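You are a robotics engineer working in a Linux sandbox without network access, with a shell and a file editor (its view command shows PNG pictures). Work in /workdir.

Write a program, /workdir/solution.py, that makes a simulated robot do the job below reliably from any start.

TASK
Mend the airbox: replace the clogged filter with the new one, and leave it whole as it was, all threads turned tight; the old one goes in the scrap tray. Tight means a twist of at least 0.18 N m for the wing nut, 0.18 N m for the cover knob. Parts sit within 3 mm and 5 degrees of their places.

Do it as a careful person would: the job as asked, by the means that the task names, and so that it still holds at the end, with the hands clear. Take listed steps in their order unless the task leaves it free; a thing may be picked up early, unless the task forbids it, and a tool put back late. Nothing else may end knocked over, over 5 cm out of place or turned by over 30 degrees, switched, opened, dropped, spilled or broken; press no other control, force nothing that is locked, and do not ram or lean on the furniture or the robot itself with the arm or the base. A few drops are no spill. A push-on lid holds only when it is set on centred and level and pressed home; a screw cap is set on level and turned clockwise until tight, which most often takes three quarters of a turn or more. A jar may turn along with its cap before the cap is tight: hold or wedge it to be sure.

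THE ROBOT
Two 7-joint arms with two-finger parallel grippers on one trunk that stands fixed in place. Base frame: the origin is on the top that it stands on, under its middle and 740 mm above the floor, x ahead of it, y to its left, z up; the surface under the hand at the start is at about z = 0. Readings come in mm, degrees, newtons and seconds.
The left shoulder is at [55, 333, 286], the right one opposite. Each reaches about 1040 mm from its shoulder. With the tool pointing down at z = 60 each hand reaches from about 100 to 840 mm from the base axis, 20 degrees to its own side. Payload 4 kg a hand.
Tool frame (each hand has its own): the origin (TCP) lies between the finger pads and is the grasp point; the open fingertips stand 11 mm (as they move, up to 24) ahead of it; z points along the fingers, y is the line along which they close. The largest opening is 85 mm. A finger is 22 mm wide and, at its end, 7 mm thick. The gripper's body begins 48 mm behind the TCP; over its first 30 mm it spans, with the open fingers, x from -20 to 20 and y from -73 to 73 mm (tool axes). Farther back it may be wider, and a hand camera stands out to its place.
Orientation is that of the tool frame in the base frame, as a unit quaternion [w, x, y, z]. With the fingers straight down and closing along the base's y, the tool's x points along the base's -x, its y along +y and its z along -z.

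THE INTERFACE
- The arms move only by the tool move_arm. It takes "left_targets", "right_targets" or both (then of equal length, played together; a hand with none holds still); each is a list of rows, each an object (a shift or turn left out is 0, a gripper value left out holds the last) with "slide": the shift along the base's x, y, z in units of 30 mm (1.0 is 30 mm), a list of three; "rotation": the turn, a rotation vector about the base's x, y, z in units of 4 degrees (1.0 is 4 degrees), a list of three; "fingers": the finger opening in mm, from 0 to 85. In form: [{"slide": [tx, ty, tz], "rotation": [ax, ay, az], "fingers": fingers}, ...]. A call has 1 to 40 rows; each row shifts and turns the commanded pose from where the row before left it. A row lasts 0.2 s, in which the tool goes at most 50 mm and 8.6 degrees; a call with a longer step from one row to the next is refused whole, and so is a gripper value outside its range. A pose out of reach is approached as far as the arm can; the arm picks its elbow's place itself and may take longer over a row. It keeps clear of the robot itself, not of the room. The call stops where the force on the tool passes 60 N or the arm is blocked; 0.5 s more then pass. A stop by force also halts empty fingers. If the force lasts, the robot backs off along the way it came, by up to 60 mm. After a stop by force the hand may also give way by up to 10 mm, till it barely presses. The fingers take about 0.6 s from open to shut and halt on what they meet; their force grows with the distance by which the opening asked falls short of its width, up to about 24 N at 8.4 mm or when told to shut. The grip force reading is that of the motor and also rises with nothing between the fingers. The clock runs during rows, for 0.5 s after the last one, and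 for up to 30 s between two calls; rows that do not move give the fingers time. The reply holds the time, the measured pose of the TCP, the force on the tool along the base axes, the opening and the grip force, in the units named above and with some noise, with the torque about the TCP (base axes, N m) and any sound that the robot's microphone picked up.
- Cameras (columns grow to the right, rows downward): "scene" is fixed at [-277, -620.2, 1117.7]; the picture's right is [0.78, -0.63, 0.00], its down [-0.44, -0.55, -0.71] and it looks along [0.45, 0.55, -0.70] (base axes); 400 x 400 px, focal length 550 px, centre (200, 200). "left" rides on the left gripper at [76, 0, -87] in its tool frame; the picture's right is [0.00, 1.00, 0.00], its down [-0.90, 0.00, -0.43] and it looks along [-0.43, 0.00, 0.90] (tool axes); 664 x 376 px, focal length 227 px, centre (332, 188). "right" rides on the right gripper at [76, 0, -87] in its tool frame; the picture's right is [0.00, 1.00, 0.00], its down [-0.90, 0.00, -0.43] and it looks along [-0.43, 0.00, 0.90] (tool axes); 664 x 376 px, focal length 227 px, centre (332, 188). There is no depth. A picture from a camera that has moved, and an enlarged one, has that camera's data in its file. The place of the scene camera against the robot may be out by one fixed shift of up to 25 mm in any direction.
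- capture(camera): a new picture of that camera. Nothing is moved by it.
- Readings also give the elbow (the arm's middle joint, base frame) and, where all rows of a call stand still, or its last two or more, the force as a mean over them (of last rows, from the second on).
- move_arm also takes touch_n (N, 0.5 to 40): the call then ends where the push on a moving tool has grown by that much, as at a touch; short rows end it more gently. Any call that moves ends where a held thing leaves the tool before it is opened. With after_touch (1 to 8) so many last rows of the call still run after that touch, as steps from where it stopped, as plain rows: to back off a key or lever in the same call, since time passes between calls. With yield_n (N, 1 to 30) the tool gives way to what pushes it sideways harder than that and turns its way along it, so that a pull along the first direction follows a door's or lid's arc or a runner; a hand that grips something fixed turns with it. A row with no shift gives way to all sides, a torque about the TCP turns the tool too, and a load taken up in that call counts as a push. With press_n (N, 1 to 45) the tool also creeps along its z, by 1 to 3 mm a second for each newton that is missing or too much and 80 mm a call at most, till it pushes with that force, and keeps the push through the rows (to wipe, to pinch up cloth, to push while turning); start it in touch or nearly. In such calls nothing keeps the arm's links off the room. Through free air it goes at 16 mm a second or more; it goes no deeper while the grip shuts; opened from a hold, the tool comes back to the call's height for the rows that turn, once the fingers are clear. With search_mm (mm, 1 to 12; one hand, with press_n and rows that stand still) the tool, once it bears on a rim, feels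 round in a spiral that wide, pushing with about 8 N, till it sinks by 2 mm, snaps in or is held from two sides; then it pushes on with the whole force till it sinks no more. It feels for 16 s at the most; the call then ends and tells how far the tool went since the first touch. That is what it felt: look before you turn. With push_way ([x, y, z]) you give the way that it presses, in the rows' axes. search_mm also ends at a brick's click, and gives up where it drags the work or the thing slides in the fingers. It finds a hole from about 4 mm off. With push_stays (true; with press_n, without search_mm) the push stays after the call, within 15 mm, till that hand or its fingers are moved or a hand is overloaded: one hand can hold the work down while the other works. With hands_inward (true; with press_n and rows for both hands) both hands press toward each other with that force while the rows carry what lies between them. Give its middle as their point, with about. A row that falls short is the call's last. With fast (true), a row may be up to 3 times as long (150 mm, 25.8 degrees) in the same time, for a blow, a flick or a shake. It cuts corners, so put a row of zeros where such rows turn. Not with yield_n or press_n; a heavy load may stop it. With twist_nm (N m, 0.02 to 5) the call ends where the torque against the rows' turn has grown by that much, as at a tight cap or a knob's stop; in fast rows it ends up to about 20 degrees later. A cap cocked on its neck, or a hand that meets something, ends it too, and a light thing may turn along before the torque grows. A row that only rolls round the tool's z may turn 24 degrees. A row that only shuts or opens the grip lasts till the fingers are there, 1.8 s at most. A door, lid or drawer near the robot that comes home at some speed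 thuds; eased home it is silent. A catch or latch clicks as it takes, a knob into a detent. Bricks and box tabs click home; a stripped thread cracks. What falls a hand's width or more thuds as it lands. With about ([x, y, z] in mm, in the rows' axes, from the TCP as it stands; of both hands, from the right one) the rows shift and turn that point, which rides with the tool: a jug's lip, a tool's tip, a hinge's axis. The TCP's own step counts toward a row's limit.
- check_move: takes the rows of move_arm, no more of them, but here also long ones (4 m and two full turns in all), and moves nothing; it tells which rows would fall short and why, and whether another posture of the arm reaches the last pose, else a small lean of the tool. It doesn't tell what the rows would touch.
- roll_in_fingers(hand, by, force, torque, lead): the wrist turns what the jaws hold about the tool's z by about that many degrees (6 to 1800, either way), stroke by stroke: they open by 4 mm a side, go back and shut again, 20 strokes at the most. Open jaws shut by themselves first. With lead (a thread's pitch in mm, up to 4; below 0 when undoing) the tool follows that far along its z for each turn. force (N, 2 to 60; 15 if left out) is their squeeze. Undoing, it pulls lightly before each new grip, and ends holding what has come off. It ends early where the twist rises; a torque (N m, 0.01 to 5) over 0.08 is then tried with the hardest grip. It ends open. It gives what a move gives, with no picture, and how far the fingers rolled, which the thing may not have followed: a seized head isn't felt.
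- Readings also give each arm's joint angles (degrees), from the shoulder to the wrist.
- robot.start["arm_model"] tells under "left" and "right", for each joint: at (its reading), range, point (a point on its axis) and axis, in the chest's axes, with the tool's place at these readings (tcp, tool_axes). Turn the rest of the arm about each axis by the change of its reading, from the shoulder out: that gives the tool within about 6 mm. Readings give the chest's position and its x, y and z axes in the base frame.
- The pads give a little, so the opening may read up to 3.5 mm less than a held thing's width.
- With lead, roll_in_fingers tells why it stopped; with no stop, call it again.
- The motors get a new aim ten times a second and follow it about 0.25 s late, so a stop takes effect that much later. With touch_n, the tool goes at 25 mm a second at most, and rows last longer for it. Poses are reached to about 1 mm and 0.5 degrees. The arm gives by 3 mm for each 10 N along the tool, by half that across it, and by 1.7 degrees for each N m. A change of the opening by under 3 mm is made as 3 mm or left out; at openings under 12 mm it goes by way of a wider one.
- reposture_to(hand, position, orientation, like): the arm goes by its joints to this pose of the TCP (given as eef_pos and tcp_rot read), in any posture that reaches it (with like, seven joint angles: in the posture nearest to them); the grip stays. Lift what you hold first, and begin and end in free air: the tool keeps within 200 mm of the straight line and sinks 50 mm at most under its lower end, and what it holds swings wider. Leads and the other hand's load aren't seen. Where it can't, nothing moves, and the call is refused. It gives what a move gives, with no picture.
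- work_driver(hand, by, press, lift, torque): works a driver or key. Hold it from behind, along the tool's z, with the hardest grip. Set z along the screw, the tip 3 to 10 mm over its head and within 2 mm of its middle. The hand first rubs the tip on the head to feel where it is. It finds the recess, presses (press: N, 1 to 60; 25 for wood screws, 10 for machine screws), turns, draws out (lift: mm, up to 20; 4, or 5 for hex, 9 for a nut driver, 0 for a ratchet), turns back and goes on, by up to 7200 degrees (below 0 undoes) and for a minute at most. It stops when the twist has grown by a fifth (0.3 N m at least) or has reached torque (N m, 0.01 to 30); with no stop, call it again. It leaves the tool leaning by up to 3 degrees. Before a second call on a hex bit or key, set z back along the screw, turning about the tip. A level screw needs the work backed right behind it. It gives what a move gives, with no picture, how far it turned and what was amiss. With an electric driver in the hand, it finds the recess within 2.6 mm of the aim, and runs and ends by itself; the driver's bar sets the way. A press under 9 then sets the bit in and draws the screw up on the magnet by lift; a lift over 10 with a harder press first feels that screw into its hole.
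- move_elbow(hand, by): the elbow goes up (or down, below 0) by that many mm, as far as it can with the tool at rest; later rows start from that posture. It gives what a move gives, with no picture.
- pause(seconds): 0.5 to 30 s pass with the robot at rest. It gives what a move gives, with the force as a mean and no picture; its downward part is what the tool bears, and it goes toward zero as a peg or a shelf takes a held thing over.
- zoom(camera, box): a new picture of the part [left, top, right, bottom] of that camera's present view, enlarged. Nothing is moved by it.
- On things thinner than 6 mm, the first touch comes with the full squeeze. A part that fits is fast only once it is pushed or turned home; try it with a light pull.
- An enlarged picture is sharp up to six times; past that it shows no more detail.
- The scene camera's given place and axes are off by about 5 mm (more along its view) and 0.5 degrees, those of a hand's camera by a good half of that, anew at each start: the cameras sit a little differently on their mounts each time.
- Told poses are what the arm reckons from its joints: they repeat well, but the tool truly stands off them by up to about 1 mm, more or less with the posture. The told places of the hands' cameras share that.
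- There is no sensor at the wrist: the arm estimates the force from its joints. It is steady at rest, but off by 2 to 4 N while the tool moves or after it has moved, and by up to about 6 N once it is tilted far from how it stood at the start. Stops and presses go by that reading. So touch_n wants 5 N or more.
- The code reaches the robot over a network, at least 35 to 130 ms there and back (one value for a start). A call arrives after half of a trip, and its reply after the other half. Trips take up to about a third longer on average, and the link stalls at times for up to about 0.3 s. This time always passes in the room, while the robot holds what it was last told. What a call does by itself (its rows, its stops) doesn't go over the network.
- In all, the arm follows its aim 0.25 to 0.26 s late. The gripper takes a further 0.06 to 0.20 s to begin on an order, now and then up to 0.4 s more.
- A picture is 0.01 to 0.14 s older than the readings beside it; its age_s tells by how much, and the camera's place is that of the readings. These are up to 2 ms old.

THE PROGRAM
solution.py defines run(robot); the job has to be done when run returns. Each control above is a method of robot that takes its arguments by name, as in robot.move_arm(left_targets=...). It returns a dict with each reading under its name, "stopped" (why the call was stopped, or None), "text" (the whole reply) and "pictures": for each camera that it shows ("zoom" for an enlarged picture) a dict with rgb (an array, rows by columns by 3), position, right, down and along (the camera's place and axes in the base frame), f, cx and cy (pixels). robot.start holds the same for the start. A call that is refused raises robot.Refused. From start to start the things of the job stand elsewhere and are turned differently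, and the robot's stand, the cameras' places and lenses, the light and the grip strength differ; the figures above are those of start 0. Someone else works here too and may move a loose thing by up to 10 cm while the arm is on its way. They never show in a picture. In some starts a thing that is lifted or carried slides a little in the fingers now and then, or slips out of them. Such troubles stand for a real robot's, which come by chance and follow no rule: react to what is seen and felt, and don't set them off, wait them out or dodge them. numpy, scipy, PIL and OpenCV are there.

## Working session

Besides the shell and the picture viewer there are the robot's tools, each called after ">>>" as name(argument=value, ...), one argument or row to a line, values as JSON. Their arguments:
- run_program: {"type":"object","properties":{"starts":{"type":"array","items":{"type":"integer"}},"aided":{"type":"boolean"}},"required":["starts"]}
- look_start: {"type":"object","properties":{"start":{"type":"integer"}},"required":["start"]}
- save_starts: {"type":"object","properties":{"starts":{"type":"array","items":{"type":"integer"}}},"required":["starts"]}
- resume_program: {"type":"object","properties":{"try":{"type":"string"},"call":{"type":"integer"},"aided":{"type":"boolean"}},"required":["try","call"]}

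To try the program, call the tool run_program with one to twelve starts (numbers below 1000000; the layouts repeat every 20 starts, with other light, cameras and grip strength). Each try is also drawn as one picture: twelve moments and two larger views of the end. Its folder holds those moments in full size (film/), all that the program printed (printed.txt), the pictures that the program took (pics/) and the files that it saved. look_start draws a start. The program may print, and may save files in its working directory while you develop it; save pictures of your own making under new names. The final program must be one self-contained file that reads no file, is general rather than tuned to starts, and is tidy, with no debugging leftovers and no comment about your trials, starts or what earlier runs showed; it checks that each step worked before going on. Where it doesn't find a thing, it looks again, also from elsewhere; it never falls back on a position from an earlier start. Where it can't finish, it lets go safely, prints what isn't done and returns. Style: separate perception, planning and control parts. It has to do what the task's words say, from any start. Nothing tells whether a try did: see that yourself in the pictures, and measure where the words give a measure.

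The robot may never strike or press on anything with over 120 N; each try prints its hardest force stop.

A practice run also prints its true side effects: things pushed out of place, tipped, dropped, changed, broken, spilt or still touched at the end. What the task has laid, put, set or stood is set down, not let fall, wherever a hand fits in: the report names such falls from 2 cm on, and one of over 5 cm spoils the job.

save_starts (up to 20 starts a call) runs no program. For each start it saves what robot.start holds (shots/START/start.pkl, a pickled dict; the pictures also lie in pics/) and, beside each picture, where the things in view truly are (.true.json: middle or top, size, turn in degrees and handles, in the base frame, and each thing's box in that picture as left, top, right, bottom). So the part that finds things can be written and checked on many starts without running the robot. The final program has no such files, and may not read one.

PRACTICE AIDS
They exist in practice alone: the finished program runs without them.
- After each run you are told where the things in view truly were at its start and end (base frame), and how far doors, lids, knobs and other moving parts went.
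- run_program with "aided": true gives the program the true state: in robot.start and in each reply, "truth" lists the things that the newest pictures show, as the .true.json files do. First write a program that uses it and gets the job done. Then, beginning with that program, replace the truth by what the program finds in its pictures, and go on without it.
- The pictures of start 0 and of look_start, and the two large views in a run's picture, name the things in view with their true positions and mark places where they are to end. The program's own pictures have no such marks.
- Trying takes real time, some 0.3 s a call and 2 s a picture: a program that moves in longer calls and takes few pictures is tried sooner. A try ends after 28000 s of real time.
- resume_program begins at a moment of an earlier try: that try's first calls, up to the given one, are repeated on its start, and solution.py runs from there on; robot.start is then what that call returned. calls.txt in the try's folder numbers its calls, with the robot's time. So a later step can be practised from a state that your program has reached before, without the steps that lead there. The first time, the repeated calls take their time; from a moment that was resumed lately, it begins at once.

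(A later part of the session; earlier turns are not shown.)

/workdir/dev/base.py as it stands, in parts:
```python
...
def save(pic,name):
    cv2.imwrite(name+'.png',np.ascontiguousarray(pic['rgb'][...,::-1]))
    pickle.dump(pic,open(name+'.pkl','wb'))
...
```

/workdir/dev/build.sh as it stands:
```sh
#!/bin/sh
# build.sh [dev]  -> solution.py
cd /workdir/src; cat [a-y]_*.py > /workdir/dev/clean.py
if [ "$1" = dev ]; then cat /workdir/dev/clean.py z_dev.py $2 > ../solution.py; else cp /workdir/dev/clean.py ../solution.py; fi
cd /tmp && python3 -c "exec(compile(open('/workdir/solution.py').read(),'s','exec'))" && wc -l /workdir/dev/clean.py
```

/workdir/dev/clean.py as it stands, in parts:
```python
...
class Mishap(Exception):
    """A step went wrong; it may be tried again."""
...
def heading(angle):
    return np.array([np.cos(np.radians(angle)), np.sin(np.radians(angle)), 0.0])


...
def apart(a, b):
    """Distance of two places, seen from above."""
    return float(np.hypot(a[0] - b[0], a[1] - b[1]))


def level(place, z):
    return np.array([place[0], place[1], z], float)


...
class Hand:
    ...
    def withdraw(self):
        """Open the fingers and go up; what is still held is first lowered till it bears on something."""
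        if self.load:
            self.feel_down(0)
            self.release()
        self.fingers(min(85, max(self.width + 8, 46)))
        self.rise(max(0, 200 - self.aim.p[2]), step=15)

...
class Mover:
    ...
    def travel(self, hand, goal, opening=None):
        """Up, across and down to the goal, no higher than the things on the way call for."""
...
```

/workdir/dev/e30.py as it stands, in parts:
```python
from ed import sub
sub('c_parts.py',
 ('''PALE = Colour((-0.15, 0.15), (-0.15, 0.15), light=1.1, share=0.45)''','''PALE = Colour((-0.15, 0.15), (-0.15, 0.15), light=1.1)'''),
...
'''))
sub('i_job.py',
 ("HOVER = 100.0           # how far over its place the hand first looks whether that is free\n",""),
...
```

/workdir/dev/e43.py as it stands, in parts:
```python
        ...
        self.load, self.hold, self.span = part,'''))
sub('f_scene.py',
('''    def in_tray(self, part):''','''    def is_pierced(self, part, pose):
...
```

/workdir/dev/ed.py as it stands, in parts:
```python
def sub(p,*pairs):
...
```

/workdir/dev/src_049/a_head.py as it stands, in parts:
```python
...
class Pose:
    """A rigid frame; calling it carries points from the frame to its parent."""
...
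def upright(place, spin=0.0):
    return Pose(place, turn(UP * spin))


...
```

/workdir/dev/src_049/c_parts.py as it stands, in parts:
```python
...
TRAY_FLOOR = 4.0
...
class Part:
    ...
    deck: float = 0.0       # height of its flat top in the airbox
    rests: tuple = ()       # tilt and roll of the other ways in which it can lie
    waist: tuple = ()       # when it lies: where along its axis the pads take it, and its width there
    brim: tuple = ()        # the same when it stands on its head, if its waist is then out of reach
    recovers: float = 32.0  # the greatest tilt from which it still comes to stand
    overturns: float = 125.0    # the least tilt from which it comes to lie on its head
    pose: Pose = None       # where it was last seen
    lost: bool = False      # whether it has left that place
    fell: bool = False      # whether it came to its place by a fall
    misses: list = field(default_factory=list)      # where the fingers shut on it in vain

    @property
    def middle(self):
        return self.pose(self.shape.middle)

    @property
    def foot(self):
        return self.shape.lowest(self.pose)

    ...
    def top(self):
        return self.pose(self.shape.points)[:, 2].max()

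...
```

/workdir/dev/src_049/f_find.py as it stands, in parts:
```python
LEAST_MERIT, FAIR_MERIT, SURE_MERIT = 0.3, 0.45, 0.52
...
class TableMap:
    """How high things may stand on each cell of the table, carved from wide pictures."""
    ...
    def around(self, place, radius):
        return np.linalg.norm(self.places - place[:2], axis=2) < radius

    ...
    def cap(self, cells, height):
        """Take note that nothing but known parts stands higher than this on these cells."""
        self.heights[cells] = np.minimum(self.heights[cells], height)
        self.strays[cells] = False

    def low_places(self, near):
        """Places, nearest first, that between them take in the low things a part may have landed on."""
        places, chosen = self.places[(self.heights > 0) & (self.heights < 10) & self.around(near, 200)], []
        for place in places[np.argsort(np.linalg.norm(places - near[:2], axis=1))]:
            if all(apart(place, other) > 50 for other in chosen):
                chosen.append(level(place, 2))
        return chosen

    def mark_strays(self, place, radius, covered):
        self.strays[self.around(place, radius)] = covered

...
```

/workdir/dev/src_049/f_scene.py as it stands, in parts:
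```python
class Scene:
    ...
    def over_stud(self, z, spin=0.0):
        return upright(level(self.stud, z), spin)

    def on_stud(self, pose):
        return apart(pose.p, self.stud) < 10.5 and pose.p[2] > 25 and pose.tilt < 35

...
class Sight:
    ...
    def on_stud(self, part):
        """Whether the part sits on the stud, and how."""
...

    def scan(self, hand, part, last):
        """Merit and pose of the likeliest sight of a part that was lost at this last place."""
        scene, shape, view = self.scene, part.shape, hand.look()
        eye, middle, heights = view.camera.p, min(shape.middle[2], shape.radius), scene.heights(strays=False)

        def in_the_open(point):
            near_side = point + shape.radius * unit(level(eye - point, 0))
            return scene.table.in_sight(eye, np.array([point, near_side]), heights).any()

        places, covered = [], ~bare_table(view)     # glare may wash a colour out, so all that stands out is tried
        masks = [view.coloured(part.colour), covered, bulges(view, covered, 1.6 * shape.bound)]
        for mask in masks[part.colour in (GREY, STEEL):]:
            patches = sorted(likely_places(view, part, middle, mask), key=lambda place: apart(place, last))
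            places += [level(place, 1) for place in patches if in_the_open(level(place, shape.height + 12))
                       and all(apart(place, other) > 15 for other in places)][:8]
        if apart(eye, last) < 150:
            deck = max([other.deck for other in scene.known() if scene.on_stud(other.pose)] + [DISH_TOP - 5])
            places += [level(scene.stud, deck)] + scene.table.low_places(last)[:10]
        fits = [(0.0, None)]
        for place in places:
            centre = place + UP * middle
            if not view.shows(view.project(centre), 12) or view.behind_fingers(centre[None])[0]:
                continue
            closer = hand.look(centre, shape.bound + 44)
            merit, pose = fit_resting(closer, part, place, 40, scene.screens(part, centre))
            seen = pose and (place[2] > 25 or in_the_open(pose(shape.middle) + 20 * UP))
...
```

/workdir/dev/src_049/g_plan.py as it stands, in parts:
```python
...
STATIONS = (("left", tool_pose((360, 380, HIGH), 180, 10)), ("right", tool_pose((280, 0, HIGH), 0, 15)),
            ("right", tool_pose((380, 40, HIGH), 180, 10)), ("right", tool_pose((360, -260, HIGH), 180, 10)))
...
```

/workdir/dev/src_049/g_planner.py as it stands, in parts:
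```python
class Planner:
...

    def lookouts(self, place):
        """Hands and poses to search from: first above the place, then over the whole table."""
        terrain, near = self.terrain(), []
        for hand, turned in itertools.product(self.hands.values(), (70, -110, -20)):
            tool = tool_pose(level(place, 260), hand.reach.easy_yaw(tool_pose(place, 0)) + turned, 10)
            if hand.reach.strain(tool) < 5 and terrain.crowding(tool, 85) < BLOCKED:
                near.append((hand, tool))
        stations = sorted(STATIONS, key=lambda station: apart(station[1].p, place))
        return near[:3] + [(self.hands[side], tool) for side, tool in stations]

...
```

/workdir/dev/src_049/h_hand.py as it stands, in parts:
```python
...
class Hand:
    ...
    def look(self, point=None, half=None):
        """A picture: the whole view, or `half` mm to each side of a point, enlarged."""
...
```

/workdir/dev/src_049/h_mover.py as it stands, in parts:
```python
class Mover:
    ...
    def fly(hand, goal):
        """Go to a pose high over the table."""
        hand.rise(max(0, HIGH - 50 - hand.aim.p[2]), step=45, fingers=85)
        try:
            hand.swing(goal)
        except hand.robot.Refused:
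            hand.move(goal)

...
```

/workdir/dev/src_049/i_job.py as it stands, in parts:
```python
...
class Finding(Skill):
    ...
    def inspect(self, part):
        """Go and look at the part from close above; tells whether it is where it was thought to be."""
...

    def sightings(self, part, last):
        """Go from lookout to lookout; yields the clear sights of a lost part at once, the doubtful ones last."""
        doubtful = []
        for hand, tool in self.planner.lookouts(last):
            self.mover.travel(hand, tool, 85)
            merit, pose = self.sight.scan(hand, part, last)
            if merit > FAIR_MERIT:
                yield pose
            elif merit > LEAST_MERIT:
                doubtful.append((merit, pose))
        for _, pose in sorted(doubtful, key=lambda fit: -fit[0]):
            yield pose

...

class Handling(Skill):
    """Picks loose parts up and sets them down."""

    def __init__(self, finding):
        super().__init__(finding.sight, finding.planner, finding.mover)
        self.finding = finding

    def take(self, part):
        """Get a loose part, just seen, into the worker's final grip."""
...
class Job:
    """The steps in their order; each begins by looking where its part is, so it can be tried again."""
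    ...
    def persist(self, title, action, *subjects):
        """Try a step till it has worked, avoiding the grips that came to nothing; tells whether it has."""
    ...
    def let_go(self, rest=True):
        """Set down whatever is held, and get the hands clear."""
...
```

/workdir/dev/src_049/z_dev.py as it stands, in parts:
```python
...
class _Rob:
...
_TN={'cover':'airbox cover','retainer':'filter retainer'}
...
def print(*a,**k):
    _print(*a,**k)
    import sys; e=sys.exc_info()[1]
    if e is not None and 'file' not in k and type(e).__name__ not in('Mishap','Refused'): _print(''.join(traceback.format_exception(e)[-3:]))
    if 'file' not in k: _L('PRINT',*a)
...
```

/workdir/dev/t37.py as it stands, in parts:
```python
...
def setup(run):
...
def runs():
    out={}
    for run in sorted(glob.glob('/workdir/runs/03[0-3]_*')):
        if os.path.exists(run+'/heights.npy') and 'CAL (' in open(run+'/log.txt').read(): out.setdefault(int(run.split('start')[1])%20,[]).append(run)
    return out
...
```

```bash
cd /workdir/runs/050_start277; sed -n 1,81p /workdir/src/f_find.py; sed -n 136,172p /workdir/src/f_find.py; grep -n "def low_places" -A16 /workdir/src/f_find.py; python3 - <<'EOF'
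import glob,json,numpy as np,cv2
from PIL import Image
fs=sorted(glob.glob('pics/*.png'),key=lambda f:int(f[5:].split('_')[0]))
tiles=[]
for f in fs:
    n=int(f[5:].split('_')[0])
    if 345<n<457:
        im=np.array(Image.open(f).convert('RGB'))
        if 'zoom' in f: t=cv2.resize(im,(160,160),interpolation=cv2.INTER_AREA)
        else: t=cv2.resize(im[:,144:520],(160,160),interpolation=cv2.INTER_AREA)
        cv2.putText(t,f[5:-4],(3,12),0,0.4,(255,255,0)); tiles.append(t)
print(len(tiles)); tiles=tiles[:60]
tiles+=[np.zeros_like(tiles[0])]*(-len(tiles)%10)
Image.fromarray(np.vstack([np.hstack(tiles[i:i+10]) for i in range(0,len(tiles),10)])).save('/tmp/s277.png')
EOF
```

```text
LEAST_MERIT, FAIR_MERIT, SURE_MERIT = 0.3, 0.45, 0.52


def spins(part, step):
    """The turns about its axis under which a part has to be looked for."""
    period = part.shape.period
    return np.arange(0, period, step) if period else [part.pose.spin if part.pose else 0.0]


def colour_share(view, colour, points):
    """The share of these points that the picture shows in this colour."""
    pixels = np.round(view.project(points)).astype(int)
    pixels = pixels[view.shows(pixels)]
    return view.coloured(colour)[pixels[:, 1], pixels[:, 0]].mean() if len(pixels) else 1.0


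def best_fit(view, part, poses, radius, others=(), tilt=0.01, floor=None):
    """Merit and pose of the best fit near one of these poses.

    With a floor, the part has to rest on that level and to be mostly in sight.
    """
    shape, fits = part.shape, [(0.0, None)]
    give = [9, 9, 4, tilt, tilt, 6 if shape.period or 10 < poses[0].tilt < 170 else 0.01]
    for _, pose in sweep(view, shape, poses, radius, others)[:3]:
        pose, merit = refine([view], shape, pose, give, others)
        merit *= min(1.0, colour_share(view, part.colour, pose(shape.bulk)) / part.colour.share)
        if floor is not None:
            whole = shape.contour(pose.inverse()(view.camera.p))
            merit *= min(1.0, 1.6 * len(view.contour(shape, pose, others)[0]) / len(whole))
            merit *= np.interp(shape.lowest(pose) - floor, [-10, -4, 6, 14], [0, 1, 1, 0])
        fits.append((merit, pose))
    return likeliest(fits)


def recognise(view, part, poses, radius, others=(), tilt=0.01):
    """The part's pose, if the picture shows it near one of these poses."""
    merit, pose = best_fit(view, part, poses, radius, others, tilt)
    return pose if merit > LEAST_MERIT else None


def fit_roughly(view, part, pose, radius, others=()):
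    """Merit and pose of the part near this pose, for a camera that may sit well off its told place."""
    return best_fit(view, part, [pose.moved(UP * rise) for rise in range(-20, 21, 4)], radius, others, 0.5)


def fit_resting(view, part, place, radius, others=()):
    """Merit and pose of the part standing or lying near this place, on its level."""
    shape = part.shape
    poses = [shape.resting(turn(UP * spin), place) for spin in spins(part, 6)]
    fits = [best_fit(view, part, poses, radius, others, floor=place[2])]
    if fits[0][0] > SURE_MERIT and abs(fits[0][1].p[2] - place[2]) < 4:
        return fits[0]
    merit, pose = best_fit(view, part, poses, radius, others, 4, place[2])
    fits.append((merit - 0.04, pose))
    for tilt, roll in part.rests:
        poses = [shape.resting(turn(UP * way) @ turn([0, tilt, 0]) @ turn(UP * roll), place)
                 for way in (spins(part, 6) if tilt == 180 else range(0, 360, 10))]
        fits.append(best_fit(view, part, poses, radius, others, 4, place[2]))
    return likeliest(fits)


def fit_snagged(view, part, stud, others=()):
    """Merit and pose of the part caught on the stud above its seat, perhaps askew."""
    tilts = [np.zeros(3)] + [tilt * heading(way) for tilt in (8, 16) for way in range(0, 360, 45)]
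    poses = [Pose(level(stud, part.seat + rise), turn(tilt) @ turn(UP * spin))
             for rise in range(0, 31, 5) for tilt in tilts for spin in spins(part, 12)]
    return best_fit(view, part, poses, 12, others, tilt=5)


def on_level(view, part, pose, z, others=()):
    """Fit again with the part's height held at z, which makes its place more exact if it is seen from above."""
    eye, middle = view.camera.p, pose(part.shape.middle)
    if eye[2] - middle[2] < 0.4 * apart(eye, middle):
        return pose
    shift = (middle - eye) * (z - pose.p[2]) / (middle[2] - eye[2])
    give = [3, 3, 0.05, 0.01, 0.01, 4 if part.shape.period else 0.01]
    return refine([view], part.shape, pose.moved(shift), give, others, COARSE_TO_FINE[2:])[0]


def bare_table(view, seeds=None):
    """Mask of the table's top where nothing lies on it: the calm stretch that most seed pixels are in."""
    sharp = 2.2 + 1.5 * view.grain
    calm = cv2.erode(((view.steepness < sharp) & view.coloured(TABLE)).astype(np.uint8), disc(2))
    labels = ndimage.label(calm)[0]
    columns, rows = (view.table_pixels() if seeds is None else seeds).T
    votes = np.bincount(labels[rows, columns], minlength=2)
    bare = cv2.dilate((labels == 1 + votes[1:].argmax()).astype(np.uint8), disc(2)) > 0
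    labels = ndimage.label(~bare)[0]
    return ~np.isin(labels, labels[~bare & (view.steepness > 1.7 * sharp)])


def bulges(view, mask, radius):
    """What sticks out of the large patches of a wide picture's mask, up to this radius on the table."""
    scale = view.scale(view.onto(view.centre[None], 0)[0])
    return cv2.morphologyEx(mask.astype(np.uint8), cv2.MORPH_TOPHAT, disc(radius * scale))


def likely_places(view, part, z, mask):
    """Places at height z where this mask of a wide picture has a patch of the part's size."""
    mask = ndimage.binary_fill_holes(cv2.morphologyEx(mask.astype(np.uint8), cv2.MORPH_CLOSE, disc(2)))
    depth = cv2.GaussianBlur(cv2.distanceTransform(mask.astype(np.uint8), cv2.DIST_L2, 5), (0, 0), 1.5)
    rows, columns = np.nonzero((depth > 0.8) & (depth == ndimage.maximum_filter(depth, 11)))
    found = []
    for place, size in zip(view.onto(np.column_stack([columns, rows]), z), depth[rows, columns]):
        share = size / view.scale(place) / part.shape.bound
        if 0.15 < share < 1.6 and -90 < place[0] < 750 and abs(place[1]) < 700:
            found.append((abs(np.log(share / 0.7)), place))
    places = []
    for _, place in sorted(found, key=lambda item: item[0]):
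        if all(apart(place, other) > 0.5 * part.shape.bound for other in places):
            places.append(place)
    return places


class TableMap:
    """How high things may stand on each cell of the table, carved from wide pictures."""
249:    def low_places(self, near):
250-        """Places, nearest first, that between them take in the low things a part may have landed on."""
251-        places, chosen = self.places[(self.heights > 0) & (self.heights < 10) & self.around(near, 200)], []
252-        for place in places[np.argsort(np.linalg.norm(places - near[:2], axis=1))]:
253-            if all(apart(place, other) > 50 for other in chosen):
254-                chosen.append(level(place, 2))
255-        return chosen
256-
257-    def mark_strays(self, place, radius, covered):
258-        self.strays[self.around(place, radius)] = covered
259-
260-    def stray_heights(self):
261-        """How tall the things on the stray cells may be, judged by their size."""
262-        labels, count = ndimage.label(self.strays)
263-        radii = ndimage.maximum(ndimage.distance_transform_edt(self.strays), labels, range(count + 1))
264-        return np.float32(np.clip(2.2 * self.CELL * np.array(radii), 40, 90)[labels] * self.strays)
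265-
62
```

View /tmp/s277.png

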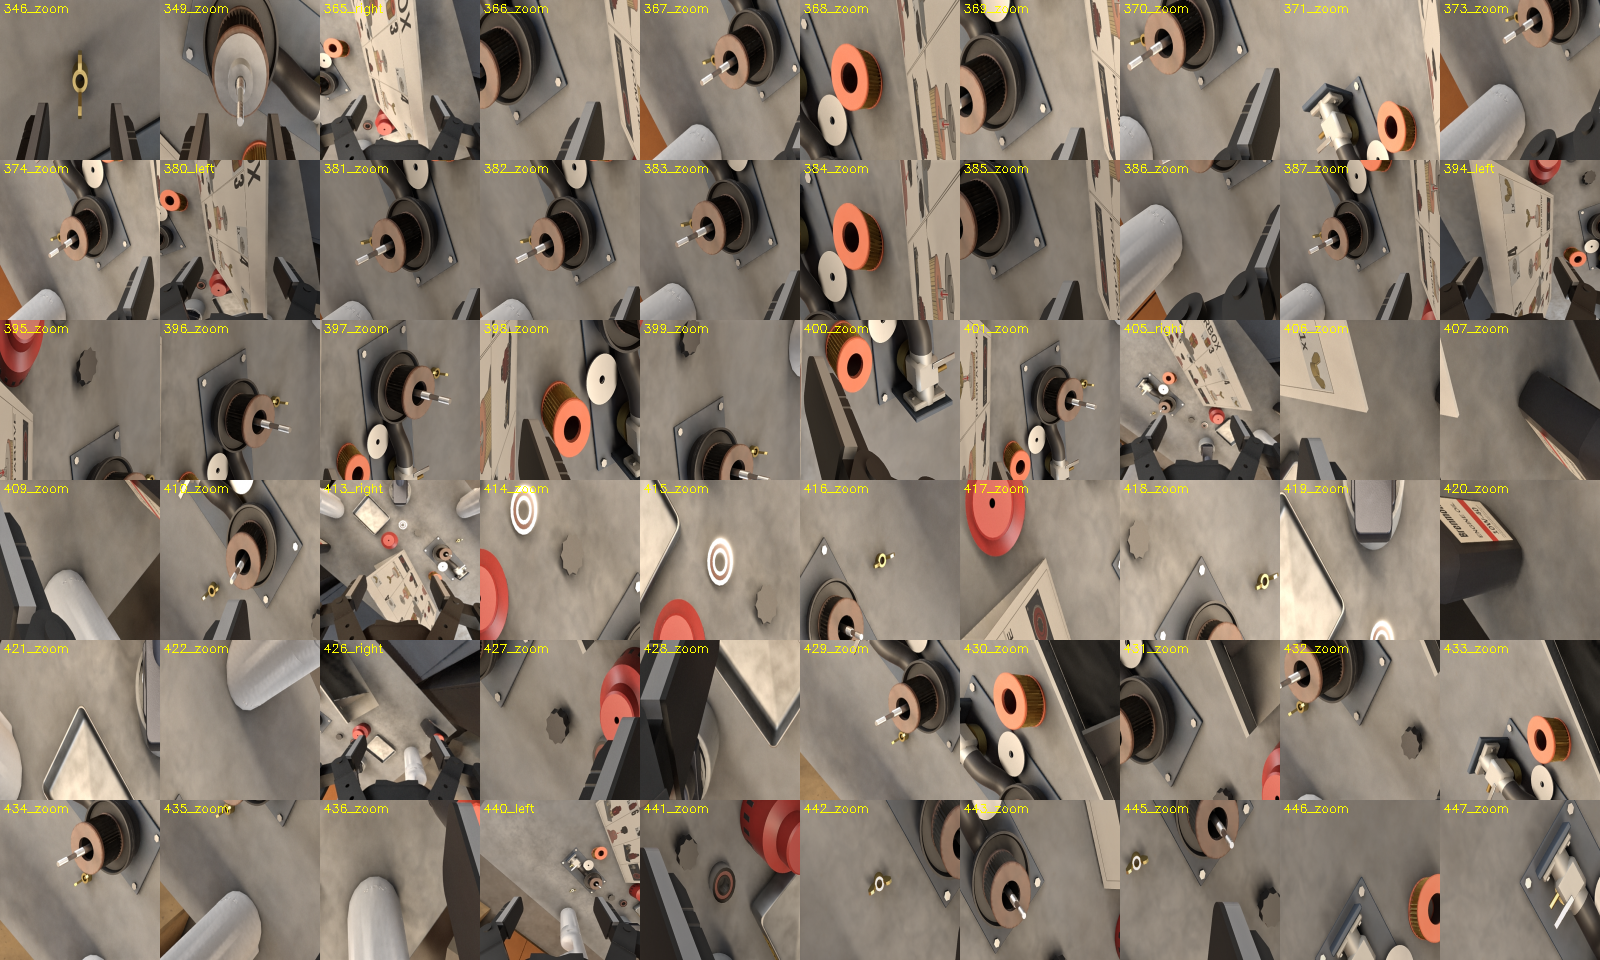

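```bash
cd /workdir; cat src/zz_resume.txt src/zz_state.txt src/zz_drops.txt; sed -n 172,283p src/f_find.py; sed -n 1,33p src/g_planner.py; grep -n "^17\|^6 " /tmp/c.txt; sed -n 318,345p runs/050_start277/calls.txt | tr '\n' ';'
```

```text
# ---- practice only
def run(robot):
    job=Job(_Rob(robot)); sc=job.scene; h=job.worker; f=job.fitting; nut=sc.nut
    sc.table=TableMap([]); sc.table.heights[:]=0; sc.stud=level(np.array([250.06, 150.59, 124.0]),STUD_TOP)
    h.mount=Pose([2.6, -0.27, -7.67],turn(np.array([-0.04, -0.19, -0.16]))); h.fingers(46); h.grey=np.array([135,128,117.]); h.look()
    for p in (sc.old,sc.retainer,nut): p.pose=sc.over_stud(p.seat)
    for n in range(10):
        try:
            job.finding.locate(nut); z=nut.pose.p[2]
            f.regrip(nut,job.planner.work_yaw()-180)
            caught=f.is_caught(); print(n,'z %.2f'%z,'caught',caught,'w',h.width)
            if caught or n%3==2:
                h.roll(180,nut.pitch); print('  rolled',h.pose.p,h.width,'caught',f.is_caught())
                if f.is_caught(): h.release(); continue
            f.lift_off(); h.rise(-(10+3*(n%4)),step=3); h.roll(25*n-60); nut.lost=True; h.load=None; h.fingers(46)
        except Mishap as m: print(n,m); job.let_go(rest=False)

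# ---- practice only: save what the first steps learn
def run(robot):
    job=Job(_Rob(robot)); sc=job.scene
    for s in job.steps()[:3]: job.persist(*s)
    P=lambda q:(q.p,q.R)
    pickle.dump(dict(heights=sc.table.heights,stud=sc.stud,tray=P(sc.tray.pose),hands={k:(P(h.mount),P(h.lens[0]),h.lens[1:],h.grey) for k,h in job.hands.items()}),open('state.pkl','wb'))

# ---- practice only: tumble parts onto the table again and again, to exercise the recovery
import random
def run(robot):
    job=Job(_Rob(robot)); h=job.worker; sc=job.scene
    for s in job.steps()[:6]:
        assert job.persist(*s)
    rng=random.Random(int(h.mount.p[0]*1e6))
    def fetch(part):
        job.finding.locate(part); job.handling.take(part)
    for n,part in enumerate([sc.retainer,sc.nut,sc.knob,sc.retainer,sc.nut,sc.new,sc.knob,sc.retainer]):
        if not job.persist('fetch %s'%part.name,fetch,part): print('FAILED before',n); break
        ter=job.planner.terrain(part); spots=ter.free_spots(part,sc.stud,sc.stud)[:25]
        for _ in range(50):
            spot=rng.choice(spots); lean=rng.choice([45,60,70] if part is sc.retainer else [0,-30,30,45,60])
            tool=tool_pose(level(spot,rng.uniform(90,150)),rng.uniform(-180,180),lean)
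            if h.reach.effort(tool)<1.5 and ter.crowding(tool,85)<4: break
        try:
            job.mover.travel(h,tool); part.pose=h.pose@h.hold; part.lost=True; h.load=None; h.fingers(85)
        except Mishap as m: print('setup',m)
        job.let_go(rest=False); t0=h.readings['time_s']; _L('DROP',part.name,tool.p,lean)
        def recover(part):
            job.finding.locate(part); _L('FOUND',part.name,part.middle,'tilt %.0f'%part.pose.tilt); _S.setdefault('tl',[]).append(round(part.pose.tilt)); job.handling.take(part); job.handling.park(h)
            if not job.sight.resting(h,part): raise Mishap('not standing')
        _S['tl']=[]; ok=job.persist('  '+part.name,recover,part)
        print(n,part.name,'OK' if ok else 'FAILED',_S['tl'],'%.0fs'%(h.readings['time_s']-t0))
        if not ok: break
    job.let_go(); np.save('heights.npy',sc.table.heights)
    """How high things may stand on each cell of the table, carved from wide pictures."""

    CELL, CORNER, SIZE, CEILING = 5.0, np.array([-100.0, -750.0]), (190, 300), 280

    def __init__(self, views):
        self.places = np.moveaxis(np.indices(self.SIZE), 0, -1) * self.CELL + self.CORNER
        self.strays = np.zeros(self.SIZE, bool)     # cells that something has come to lie on since
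        free = np.zeros((self.CEILING // 10, *self.SIZE), bool)
        shown = np.zeros(free.shape, np.uint8)
        for view in views:
            bare = bare_table(view).astype(np.float32)
            for k in range(len(free)):
                pixels = view.project(np.dstack([self.places, np.full(self.SIZE, 10 * k)]))
                free[k] |= view.sample(bare, pixels) > 0.5
                shown[k] += view.shows(pixels)
        self.heights = np.float32(np.where(free.any(0), 10 * free.argmax(0), self.CEILING))
        self.solid = ~free & (shown > 1)            # at every 10 mm of height: where something may well be

    def around(self, place, radius):
        return np.linalg.norm(self.places - place[:2], axis=2) < radius

    def cells(self, points):
        index = np.round((points[..., :2] - self.CORNER) / self.CELL).astype(int)
        return tuple(np.moveaxis(np.clip(index, 0, np.array(self.SIZE) - 1), -1, 0))

    def outline_airbox(self, stud):
        """Put the airbox's true heights in the place of what the pictures leave standing there."""
        x, y = np.moveaxis(self.places - stud[:2], 2, 0)

        def box(angle, start, end, half):
            c, s, _ = heading(angle)
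            return (start < c * x + s * y) & (c * x + s * y < end) & (np.abs(c * y - s * x) < half)

        start, end, half, thickness = AIRBOX[0]
        angles = np.arange(0, 360, 3)
        filled = np.array([(self.heights[box(angle, start, end, half)] > 0).mean() for angle in angles])
        angle = bearing(sum(heading(a) for a in angles[filled > filled.max() - 0.02]))
        self.cap(box(angle, start - 30, end + 30, half + 30), thickness)
        for *extent, height in AIRBOX:
            self.heights[box(angle, *extent)] = height
        self.heights[self.around(stud, DISH_RADIUS)] = DISH_TOP

    def outline_robot(self, shoulders):
        """Put in the foot of the robot's trunk and the columns under its shoulders."""
        trunk = self.around(np.zeros(3), 50)
        self.heights[trunk] = np.maximum(self.heights[trunk], 90)
        for shoulder in shoulders:
            self.heights[self.around(shoulder, 58)] = 420

    def fill_hollows(self):
        """Close the gaps in tall things, where a plain side of theirs may have passed for the table."""
        tall = cv2.morphologyEx(self.heights * (self.heights > 150), cv2.MORPH_CLOSE, disc(60 / self.CELL))
        self.heights = np.maximum(self.heights, tall)

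    def add_overhangs(self, stud):
        """Let tall things beyond the stud lean back as far as the pictures allow; some of these look under them."""
        things = (self.heights > 0) & self.around(stud, 450) & (self.places[..., 0] > stud[0] + 60)
        back = unit(self.places - stud[:2])
        depth = np.max([step * things[self.cells(self.places - step * back)] for step in range(0, 150, 5)], 0)
        layer = things & (self.heights > 80)
        for z in range(80, self.CEILING, 10):
            layer = self.solid[z // 10] & (depth >= z / 2) & (cv2.dilate(np.uint8(layer), disc(4)) > 0)
            self.heights[layer] = np.maximum(self.heights[layer], z + 10)

    def in_sight(self, eye, points, heights):
        """Which points the eye sees past things of these heights."""
        shown = np.ones(len(points), bool)
        for rise in range(6, 280, 6):
            ray = points + (eye - points) * np.minimum(rise / (eye[2] - points[:, 2:]), 1)
            shown &= heights[self.cells(ray)] < ray[:, 2]
        return shown

    def cap(self, cells, height):
        """Take note that nothing but known parts stands higher than this on these cells."""
        self.heights[cells] = np.minimum(self.heights[cells], height)
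        self.strays[cells] = False

    def low_places(self, near):
        """Places, nearest first, that between them take in the low things a part may have landed on."""
        places, chosen = self.places[(self.heights > 0) & (self.heights < 10) & self.around(near, 200)], []
        for place in places[np.argsort(np.linalg.norm(places - near[:2], axis=1))]:
            if all(apart(place, other) > 50 for other in chosen):
                chosen.append(level(place, 2))
        return chosen

    def mark_strays(self, place, radius, covered):
        self.strays[self.around(place, radius)] = covered

    def stray_heights(self):
        """How tall the things on the stray cells may be, judged by their size."""
        labels, count = ndimage.label(self.strays)
        radii = ndimage.maximum(ndimage.distance_transform_edt(self.strays), labels, range(count + 1))
        return np.float32(np.clip(2.2 * self.CELL * np.array(radii), 40, 90)[labels] * self.strays)

    def notice(self, view, cells, known, load=()):
        """Mark those of the cells that a wide picture shows to be covered, past the known heights."""
        points = np.dstack([self.places, np.zeros(self.SIZE)])[cells]
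        pixels = view.project(points)
        shown = view.shows(pixels) & (pixels[:, 1] < view.project(view.tool([16, 0, 26]))[1])
        shown &= (known[cells] == 0) & self.in_sight(view.camera.p, points, known)
        if len(load):
            hull = cv2.convexHull(view.project(load).astype(np.float32))
            shown &= np.array([cv2.pointPolygonTest(hull, tuple(pixel), True) < -12 for pixel in pixels])
        seeds = np.round(pixels[shown]).astype(int)
        self.strays[self.cells(points[shown])] = ~bare_table(view, seeds)[seeds[:, 1], seeds[:, 0]]
        labels = ndimage.label(self.strays)[0]
        self.strays &= np.bincount(labels.ravel())[labels] > 5


def find_tray(views, table, tray):
    """The pose of that island of the map which has the tray's size and its pale floor."""
    solid = cv2.morphologyEx((table.heights > 0).astype(np.uint8), cv2.MORPH_OPEN, disc(6))


class Planner:
    """Chooses hands, grips, places and routes for the scene as it is known; moves nothing."""

    def __init__(self, scene, hands, worker):
        self.scene, self.hands, self.worker = scene, hands, worker
        self.chosen, self.shunned = None, []        # the grip chosen last, and those that came to nothing

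    def terrain(self, *without):
        return Terrain(self.scene.table, self.scene.heights(*without))

    def work_yaw(self):
        """The yaw from which the worker can turn half a turn clockwise on the stud."""
        return self.worker.reach.easy_yaw(tool_pose(self.scene.stud, 0)) + 90

    @staticmethod
    def route(terrain, hand, goal, opening=None):
        points = np.vstack([gripper_points(max(hand.width, opening or 0)), hand.load_points[::3]])
        return terrain.route(hand.reach, hand.aim, goal, hand.yaw_change(goal), points)

    def outlook(self, part):
        """Hand and tool pose for a close look at a part: over its grip if there is room, else from aside."""
        terrain, (_, grip, hand) = self.terrain(part), self.grip(part)
        tools = [grip.moved(UP * rise - LOOK_RISE * grip.axis) for rise in range(0, 70, 10)] if grip else []
        for tool in tools:
            if terrain.crowding(tool, part.opening) < BLOCKED:
                return hand, tool
        cost, aslant, other = self.handiest(terrain, vantages(part))
        if cost >= BLOCKED and not tools:
            raise Mishap("no camera can get near it")
        return (other, aslant) if cost < BLOCKED else (hand, tools[-1])

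7:6 inf new:l(240,50) z208 c209 knob:r(300,-30) z174 c176 cov:r(380,-110) z235 c241 win:r(180,130) z170 c173 ret:r(240,-70) z173 c175 then 0
8:6 inf new:l(240,50) z208 c209 knob:r(300,-30) z174 c176 cov:r(360,-130) z235 c241 win:r(180,130) z170 c173 ret:r(220,-50) z173 c175 then 0
9:6 inf new:l(240,50) z208 c209 knob:r(320,-10) z174 c176 cov:r(380,-110) z235 c241 win:r(180,130) z170 c172 ret:r(240,-70) z173 c175 then 0
20:17 inf new:l(440,190) z133 c133 knob:r(220,70) z174 c176 cov:r(220,-50) z235 c241 win:r(180,150) z170 c172 ret:r(200,290) z173 c181 then 1
21:17 inf new:l(440,190) z133 c133 knob:r(180,110) z174 c176 cov:r(220,-50) z235 c241 win:r(220,310) z170 c186 ret:r(240,70) z173 c175 then 1
22:17 inf new:l(440,190) z133 c133 knob:r(180,110) z174 c176 cov:r(220,-30) z235 c241 win:r(220,310) z170 c186 ret:r(240,70) z173 c175 then 1
23:17 inf new:l(440,190) z133 c133 knob:r(180,110) z174 c176 cov:r(220,-50) z235 c241 win:r(220,310) z170 c186 ret:r(240,70) z173 c175 then 1
24:17 inf new:l(440,190) z133 c133 knob:r(180,110) z174 c176 cov:r(220,-30) z235 c241 win:r(220,310) z170 c186 ret:r(240,70) z173 c175 then 1
25:17 inf new:l(420,190) z133 c133 knob:r(220,70) z174 c176 cov:r(240,-70) z241 c247 win:r(180,150) z170 c172 ret:r(200,290) z173 c181 then 1
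318 559.2 s move_arm;319 560.0 s move_arm;320 561.8 s move_arm;321 562.6 s move_arm;322 562.7 s capture;323 562.8 s zoom;324 564.5 s zoom;325 566.2 s zoom;326 568.0 s zoom;327 569.8 s zoom;328 571.8 s zoom;329 573.6 s zoom;330 575.3 s zoom;331 578.1 s move_arm;332 580.6 s reposture_to;333 583.3 s move_arm;334 585.3 s move_arm;335 586.8 s move_arm;336 586.9 s capture;337 587.1 s zoom;338 588.8 s zoom;339 590.7 s zoom;340 592.5 s zoom;341 594.4 s zoom;342 596.4 s zoom;343 598.1 s zoom;344 600.5 s move_arm;345 603.5 s move_arm;
```

```bash
cd /workdir; sed -n 63,133p src/g_planner.py; grep -n "STATIONS" -A3 src/g_plan.py | head -12; grep -n "def parkings" -A40 src/g_plan.py
```

```text
            weighed += [(cost + setting, (cost, tool, hand)) for setting, _ in parkings[:1]]
        return cheapest(weighed)[1] if weighed else options[0]

    def final_grip(self, part):
        """Cost and tool pose of the worker's grip on a standing part for taking it to the stud or the tray."""
        if part.lies:
            return np.inf, None
        terrain, options, leans = self.terrain(part), [], {0: 0.0}
        if part is self.scene.old:
            leans = {lean: self.tray_setting(part, grip_on(part, Pose(), 0, lean))[0] for lean in LEANS}
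        for lean, at_tray in leans.items():
            grips = standing_grips(part, part.pose, lean)
            cost, tool = terrain.best_grip(self.worker.reach, grips, self.work_yaw(), self.shunned)
            options.append((cost + at_tray - min(*leans.values(), 4 * BLOCKED), tool))
        return cheapest(options)

    def grip(self, part):
        """Cost, tool pose and hand for a loose part: the final grip if it can be had, else any within reach."""
        (cost, tool), hand, terrain = self.final_grip(part), self.worker, self.terrain(part)
        if part.lies:
            cost, tool, hand = self.righting_grip(terrain, part)
        elif cost >= BLOCKED:
            cost, tool, hand = self.handiest(terrain, all_grips(part))
        self.chosen = tool
        return cost, tool, hand

    def hindrance(self, part):
        """The loose part that keeps the fingers from this one, if there is any."""
        scene = self.scene
        loose = [other for other in scene.known() if other.foot < 2 and other not in (part, scene.tray)]
        if not loose or self.handiest(self.terrain(part, *loose), all_grips(part))[0] >= BLOCKED:
            return None
        return min(loose, key=lambda other: apart(other.middle, part.middle) - other.shape.bound)

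    def slide(self, part, means):
        """Cost, tool pose and hand for sliding a hemmed-in part into the open by shoves or by drags."""
        terrain = self.terrain(part)
        cost, tool, hand = self.handiest(terrain, means(terrain, part))
        if cost < BLOCKED:
            self.chosen = tool
        return cost, tool, hand

    def parking_spots(self, terrain, part, near):
        """Free spots from which the worker can take the part again from above."""
        reach, yaw = self.worker.reach, self.work_yaw()
        return [spot for spot in terrain.free_spots(part, near, self.scene.stud)[:500]
                if reach.effort(grip_on(part, upright(spot), yaw)) < 1.5]

    def parking(self, hand, clear_of=None):
        """The tool's pose for setting the held part down, if need be well away from some place."""
        part, terrain, options = hand.load, self.terrain(hand.load), []
        spots = self.parking_spots(terrain, part, hand.aim.p)
        if spots and clear_of is not None:
            least = min(170, 0.9 * max(apart(spot, clear_of) for spot in spots))
            spots = [spot for spot in spots if apart(spot, clear_of) > least]
        ways = settings(part, hand.hold, hand.span, tool_yaw(hand.aim))
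        if (cheapest(ways)[1] @ hand.hold).tilt > part.recovers:    # it will lie, and the yaw decides the next grip
            options = [option for way in ways[:12] for option in terrain.parkings(hand.reach, [way], spots)[:4]]
        options = unblocked(options) or terrain.parkings(hand.reach, ways, spots)[:20]
        shortlist = [(cost + terrain.best_grip(self.worker.reach, regrips(part, tool @ hand.hold))[0], tool)
                     for cost, tool in unblocked(options) or options]
        if not shortlist:
            raise Mishap("there is no free spot for it")
        shortlist.sort(key=lambda option: option[0])
        return cheapest((30 * cost + self.route(terrain, hand, tool)[0], tool) for cost, tool in shortlist[:6])[1]

    def tray_setting(self, part, standing):
        """Cost and pose of the tool for setting a part in the tray, given its pose for doing so at the origin."""
        floor = self.scene.tray.pose.p + UP * TRAY_FLOOR
        tools = [(0, upright(floor, yaw) @ standing, 85) for yaw in range(0, 360, 15)]
        return self.terrain(part).best_grip(self.worker.reach, tools)
16:STATIONS = (("left", tool_pose((360, 380, HIGH), 180, 10)), ("right", tool_pose((280, 0, HIGH), 0, 15)),
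17-            ("right", tool_pose((380, 40, HIGH), 180, 10)), ("right", tool_pose((360, -260, HIGH), 180, 10)))
18-
19-
268:    def parkings(self, reach, ways, spots):
269-        """Cost and tool pose of the best of these ways at each of the handier spots, best first."""
270-        options, least = [], cheapest(ways)[0]
271-        for rank, spot in enumerate(spots):
272-            grips = [(cost + rank / 20, tool.moved(spot), opening) for cost, tool, opening in ways]
273-            options.append(self.best_grip(reach, grips))
274-            if rank > 30 and cheapest(options)[0] < least + rank / 20 + 2:
275-                break
276-        return sorted((option for option in options if option[1]), key=lambda option: option[0])
277-
278-    def runways(self, part):
279-        """Cost and direction of the ways along which a part can slide into the open."""
280-        room = ndimage.distance_transform_edt(self.heights < part.foot + 3) * self.table.CELL
281-        for way in map(heading, range(0, 360, 15)):
282-            ahead = room[self.table.cells(part.middle + way * np.linspace(0, SLIDE, 6)[:, None])]
283-            if ahead.min() > min(ahead[0], part.shape.radius) - 4:
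284-                yield max(0, 70 - ahead[-1]) / 3, way
285-
286-    def shoves(self, part):
287-        """Cost, tool pose and opening of the ways to set the shut fingers behind a part, to push it."""
288-        outline, options = part.pose(part.shape.points) - part.middle, []
289-        for (cost, way), side, rise in itertools.product(self.runways(part), (-90, 90), (3, 8)):
290-            behind = part.middle + way * ((outline @ way).min() - 14)
291-            tool = tool_pose(level(behind, part.foot + rise + fingertip(0)), bearing(way) + side)
292-            cost += max(self.crowding(tool.moved(way * SLIDE * share), 0) for share in (0.5, 1))
293-            options.append((cost + rise / 3, tool, 0))
294-        return options
295-
296-    def drags(self, part):
297-        """Cost, tool pose and opening of the ways to point the shut fingers aslant at a part's top, to draw it."""
298-        options = []
299-        for (cost, way), lean in itertools.product(self.runways(part), (-45, -30, 30, 45)):
300-            tool = tool_pose(level(part.middle, part.top + 6), bearing(way * lean), lean)
301-            tool = tool.moved(11 * uphill(tool) - fingertip(0) * tool.axis)
302-            cost += self.crowding(tool.moved(way * SLIDE), 0)
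303-            options.append((cost, tool.moved(-INREACH * tool.axis), 0))
304-        return options
305-
306-    def free_spots(self, part, near, stud):
307-        """Bare places to stand the part on, the handiest first."""
308-        places, room = self.table.places[::4, ::4].reshape(-1, 2), self.room[::4, ::4].ravel()
```

```bash
cd /workdir/dev; cat > e60.py <<'EOF'
from ed import sub
sub('c_parts.py',
('''    fell: bool = False      # whether it came to its place by a fall
''','''    fell: bool = False      # whether it came to its place by a fall
    searches: int = 0       # how often it has been searched for in vain
'''))
sub('f_find.py',
('''    def low_places(self, near):
        """Places, nearest first, that between them take in the low things a part may have landed on."""
        places, chosen = self.places[(self.heights > 0) & (self.heights < 10) & self.around(near, 200)], []
        for place in places[np.argsort(np.linalg.norm(places - near[:2], axis=1))]:
            if all(apart(place, other) > 50 for other in chosen):
''','''    def low_places(self, near, spacing):
        """Places, nearest first, that between them take in the low things a part may have landed on."""
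        places, chosen = self.places[(self.heights > 0) & (self.heights < 10) & self.around(near, 4 * spacing)], []
        for place in places[np.argsort(np.linalg.norm(places - near[:2], axis=1))]:
            if all(apart(place, other) > spacing for other in chosen):
'''))
sub('f_scene.py',
('''    def scan(self, hand, part, last):
        """Merit and pose of the likeliest sight of a part that was lost at this last place."""
''','''    def scan(self, hand, part, near):
        """Merit and pose of the likeliest sight of a lost part, trying first what lies near this place."""
'''),
('key=lambda place: apart(place, last))','key=lambda place: apart(place, near))'),
('if apart(eye, last) < 150:','if apart(eye, near) < 150:'),
('scene.table.low_places(last)[:10]','scene.table.low_places(near, 50)[:10]'))
sub('g_planner.py',
('''    def lookouts(self, place):
''','''    def search_place(self, last, searches):
        """Where to search after so many tries: where the part was lost, then among low things, then all round."""
        low = [place for place in self.scene.table.low_places(last, 130) if apart(place, last) > 60]
        places = [last] + low[:5] + [last + 220 * heading(angle) for angle in (180, 90, 270, 0)]
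        return places[searches % len(places)]

    def lookouts(self, place):
'''))
sub('i_job.py',
(('    def sightings(self, part, last):','class Handling(Skill):'),
'''    def sightings(self, part, near):
        """Go from lookout to lookout; yields the clear sights of a lost part at once, the doubtful ones last."""
        doubtful = []
        for hand, tool in self.planner.lookouts(near):
            self.mover.travel(hand, tool, 85)
            merit, pose = self.sight.scan(hand, part, near)
            if merit > FAIR_MERIT:
                yield pose
            elif merit > LEAST_MERIT:
                doubtful.append((merit, pose))
        for _, pose in sorted(doubtful, key=lambda fit: -fit[0]):
            yield pose

    def search(self, part, near):
        """Search for a lost part, beginning near this place; tells whether a close look has found it."""
        for pose in self.sightings(part, near):
            part.pose, part.lost = pose, False
            self.scene.table.mark_strays(part.middle, part.shape.bound + 45, False)
            try:
                if self.inspect(part):
                    return True
            except Mishap as mishap:
                print(f"looking for the {part.name}: {mishap}")
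                part.lost = True
                for hand in self.hands.values():
                    hand.withdraw()
        return False

    def locate(self, part):
        """Go and look at the part where it was last; if it is not there, search for it."""
        scene, last = self.scene, part.pose
        if part.lost and apart(last.p, scene.stud) < 30:
            part.pose = scene.over_stud(part.seat)
        is_there = (not part.lost or scene.on_stud(part.pose)) and self.inspect(part)
        if not is_there and not self.search(part, self.planner.search_place(last.p, part.searches)):
            part.pose, part.searches = last, part.searches + 1
            raise Mishap("it is nowhere to be seen")
        part.searches = 0


'''))
EOF
python3 e60.py && ./build.sh && awk 'length>120' clean.py; python3 unused.py | grep -v free
cat > t40.py <<'EOF'
from t37 import *
rng=np.random.default_rng(0)
for k,rs in sorted(runs().items()):
    if k not in (0,6,17,19,2): continue
    job=setup(rs[-1]); sc=job.scene; pl=job.planner; t=sc.table
    t.cap(t.around(sc.tray.pose.p,110),TRAY_FLOOR)
    low=t.places[(t.heights==5)]; res=[]
    for _ in range(12):
        last=level(sc.stud,200)+rng.uniform(40,330)*heading(rng.uniform(-130,20))
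        first=np.full(len(low),99)
        for n in range(9):
            c=pl.search_place(last,n); near=sum(tool.p[2]<300 for _,tool in pl.lookouts(c))
            if not near: continue
            P=t.low_places(c,50)[:10]
            if P: first=np.minimum(first,np.where(np.linalg.norm(low[:,None]-np.array(P)[:,:2],axis=2).min(1)<42,n,99))
        res.append([(first<=n).mean() for n in range(9)])
    print(k,np.mean(res,0).round(2),np.min(res,0)[-1].round(2))
EOF
python3 t40.py; grep -n "capture\|zoom" ../runs/050_start277/calls.txt | sed -n '48,75p' | cut -d: -f2 | tr '\n' ';'
```

```text
2246 /workdir/dev/clean.py
unused []
undefined []
0 [0.36 0.72 0.84 0.93 0.95 0.98 0.98 0.98 0.98] 0.96
2 [0.41 0.65 0.85 0.94 0.95 0.98 0.98 1.   1.  ] 0.97
6 [0.63 0.73 0.87 0.96 0.97 0.98 0.98 0.99 0.99] 0.96
17 [0.53 0.89 0.98 0.99 1.   1.   1.   1.   1.  ] 1.0
19 [0.35 0.75 0.9  0.94 0.96 0.98 0.98 0.98 0.98] 0.94
222 388.6 s zoom;228 400.7 s zoom;234 412.7 s zoom;240 424.9 s zoom;246 437.0 s zoom;253 449.7 s zoom;259 461.7 s zoom;267 474.9 s zoom;275 488.1 s zoom;283 502.8 s zoom;296 525.2 s capture;298 526.3 s zoom;304 533.8 s zoom;307 537.8 s zoom;322 562.7 s capture;323 562.8 s zoom;324 564.5 s zoom;325 566.2 s zoom;326 568.0 s zoom;327 569.8 s zoom;328 571.8 s zoom;329 573.6 s zoom;330 575.3 s zoom;336 586.9 s capture;337 587.1 s zoom;338 588.8 s zoom;339 590.7 s zoom;340 592.5 s zoom;
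```

```bash
cd /workdir; sed -n 307,322p runs/050_start277/calls.txt | tr '\n' ';'; dev/build.sh dev zz_state.txt
```

```text
307 537.8 s zoom;308 538.7 s move_arm;309 541.9 s move_arm;310 543.5 s move_arm;311 545.1 s move_arm;312 546.4 s move_arm;313 550.2 s move_arm;314 553.2 s move_arm;315 555.7 s move_arm;316 557.3 s move_arm;317 558.0 s move_arm;318 559.2 s move_arm;319 560.0 s move_arm;320 561.8 s move_arm;321 562.6 s move_arm;322 562.7 s capture;2246 /workdir/dev/clean.py
```

>>> run_program(
  starts=[277],
  aided=true,
)

```text
start 277: the program ran to its end; ended at 94 s after 49 calls; force stops 0; side effects: none; picture: runs/051_start277/film.png
truly, at the start (base frame, mm): new filter middle [491.0, 378.0, 25.0], turned -119.0 degrees; airbox cover middle [283.0, 212.0, 80.0], turned -135.0 degrees; cover knob middle [283.0, 212.0, 136.0], turned -135.0 degrees; scrap tray top [99.0, -141.0, 4.0], turned -135.0 degrees; leaflet middle [496.0, 39.0, 133.0], turned -151.0 degrees; ball bearing middle [141.0, 14.0, 7.0], turned -130.0 degrees
truly, at the end (base frame, mm): new filter middle [491.0, 378.0, 25.0], turned -119.0 degrees; airbox cover middle [283.0, 212.0, 80.0], turned -135.0 degrees; cover knob middle [283.0, 212.0, 136.0], turned -135.0 degrees; scrap tray top [99.0, -141.0, 4.0], turned -135.0 degrees; leaflet middle [496.0, 39.0, 133.0], turned -151.0 degrees; ball bearing middle [141.0, 14.0, 7.0], turned -130.0 degrees; scrap tray middle [99.0, -141.0, 15.0], turned -135.0 degrees
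```

```bash
cd /workdir; cat > src/zz_resume.txt <<'EOF'


# ---- practice only
def run(robot):
    job=Job(_Rob(robot)); sc=job.scene; st=pickle.load(open('/workdir/runs/051_start277/state.pkl','rb'))
    sc.table=TableMap([]); sc.table.heights=st['heights']; sc.stud=st['stud']; sc.tray.pose=Pose(*st['tray'])
    for k,(m,seat,lens,grey) in st['hands'].items():
        h=job.hands[k]; h.mount=Pose(*m); h.lens=(Pose(*seat),*lens); h.grey=grey
    h=job.worker; last=h.pose.p.copy(); print('at',last,h.width)
    sc.old.pose=sc.over_stud(36); job.mover.fly(h,STATIONS[1][1]); T=h.look().truth
    job.mover.fly(h,STATIONS[2][1]); T={**T,**h.look().truth}
    print({k:(t['centre'],t['foot_top_z'],t['tilt']) for k,t in T.items() if 'tilt' in t})
    for p in (sc.knob,sc.cover,sc.nut,sc.new):
        t=T[_TN.get(p.name,p.name)]; p.pose=upright(level(t['centre'],0),t['yaw']+135)
    sc.table.cap(sc.table.around(np.array([491,378.]),50),0)
    sc.retainer.pose=upright(last); sc.retainer.lost=sc.retainer.fell=True
    steps=job.steps()[7:]
    while steps and job.persist(*steps[0]): steps.pop(0)
    job.let_go(); print('left',[s[0] for s in steps])
EOF
sed -i "s#pickle.load(open('/workdir/runs/051_start277/state.pkl','rb'))#pickle.loads(__import__('zlib').decompress(__import__('base64').b64decode(_STATE)))#" src/zz_resume.txt
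python3 -c "
import zlib,base64
print('_STATE=%r'%base64.b64encode(zlib.compress(open('runs/051_start277/state.pkl','rb').read())))" >> src/zz_resume.txt
dev/build.sh dev zz_resume.txt
```

```text
2246 /workdir/dev/clean.py
```

>>> resume_program(
  try="050_start277",
  call=316,
  aided=true,
)

```text
start 277: the program crashed; ended at 579 s after 6 calls; force stops 0; side effects: none; picture: runs/052_start277/film.png
truly, at the start (base frame, mm): new filter middle [491.0, 378.0, 25.0], turned -119.0 degrees; airbox cover middle [283.0, 212.0, 80.0], turned -135.0 degrees; cover knob middle [283.0, 212.0, 136.0], turned -135.0 degrees; scrap tray top [99.0, -141.0, 4.0], turned -135.0 degrees; leaflet middle [496.0, 39.0, 133.0], turned -151.0 degrees; ball bearing middle [141.0, 14.0, 7.0], turned -130.0 degrees
truly, at the end (base frame, mm): 
at [419.6 -32.1 309.1] 46.4
{}
Traceback (most recent call last):
  File "solution.py", line 2326, in run
    t=T[_TN.get(p.name,p.name)]; p.pose=upright(level(t['centre'],0),t['yaw']+135)
      ~^^^^^^^^^^^^^^^^^^^^^^^^
KeyError: 'cover knob'
```

```bash
cd /workdir/runs/050_start277; python3 - <<'EOF'
import json,numpy as np,cv2
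from PIL import Image
f='pics/413_right.png'; j=json.load(open(f[:-4]+'.json')); im=np.array(Image.open(f).convert('RGB'))
X,Y=np.meshgrid(np.arange(50,550,.5),np.arange(-150,400,.5))
P=np.stack([X,Y,np.full_like(X,8)],-1)-j['position']
d=P@j['along']; u=j['cx']+j['f']*(P@j['right'])/d; v=j['cy']+j['f']*(P@j['down'])/d
t=cv2.remap(im,u.astype('f4'),v.astype('f4'),cv2.INTER_CUBIC)
for x in range(50,550,50): cv2.putText(t,str(x),(2*(x-50),12),0,0.45,(255,255,0)); t[::6,2*(x-50)]=255
for y in range(-150,400,50): cv2.putText(t,str(y),(0,2*(y+150)),0,0.45,(255,255,0)); t[2*(y+150),::6]=255
Image.fromarray(t).save('/tmp/top.png')
EOF
```

```text
(no output)
```

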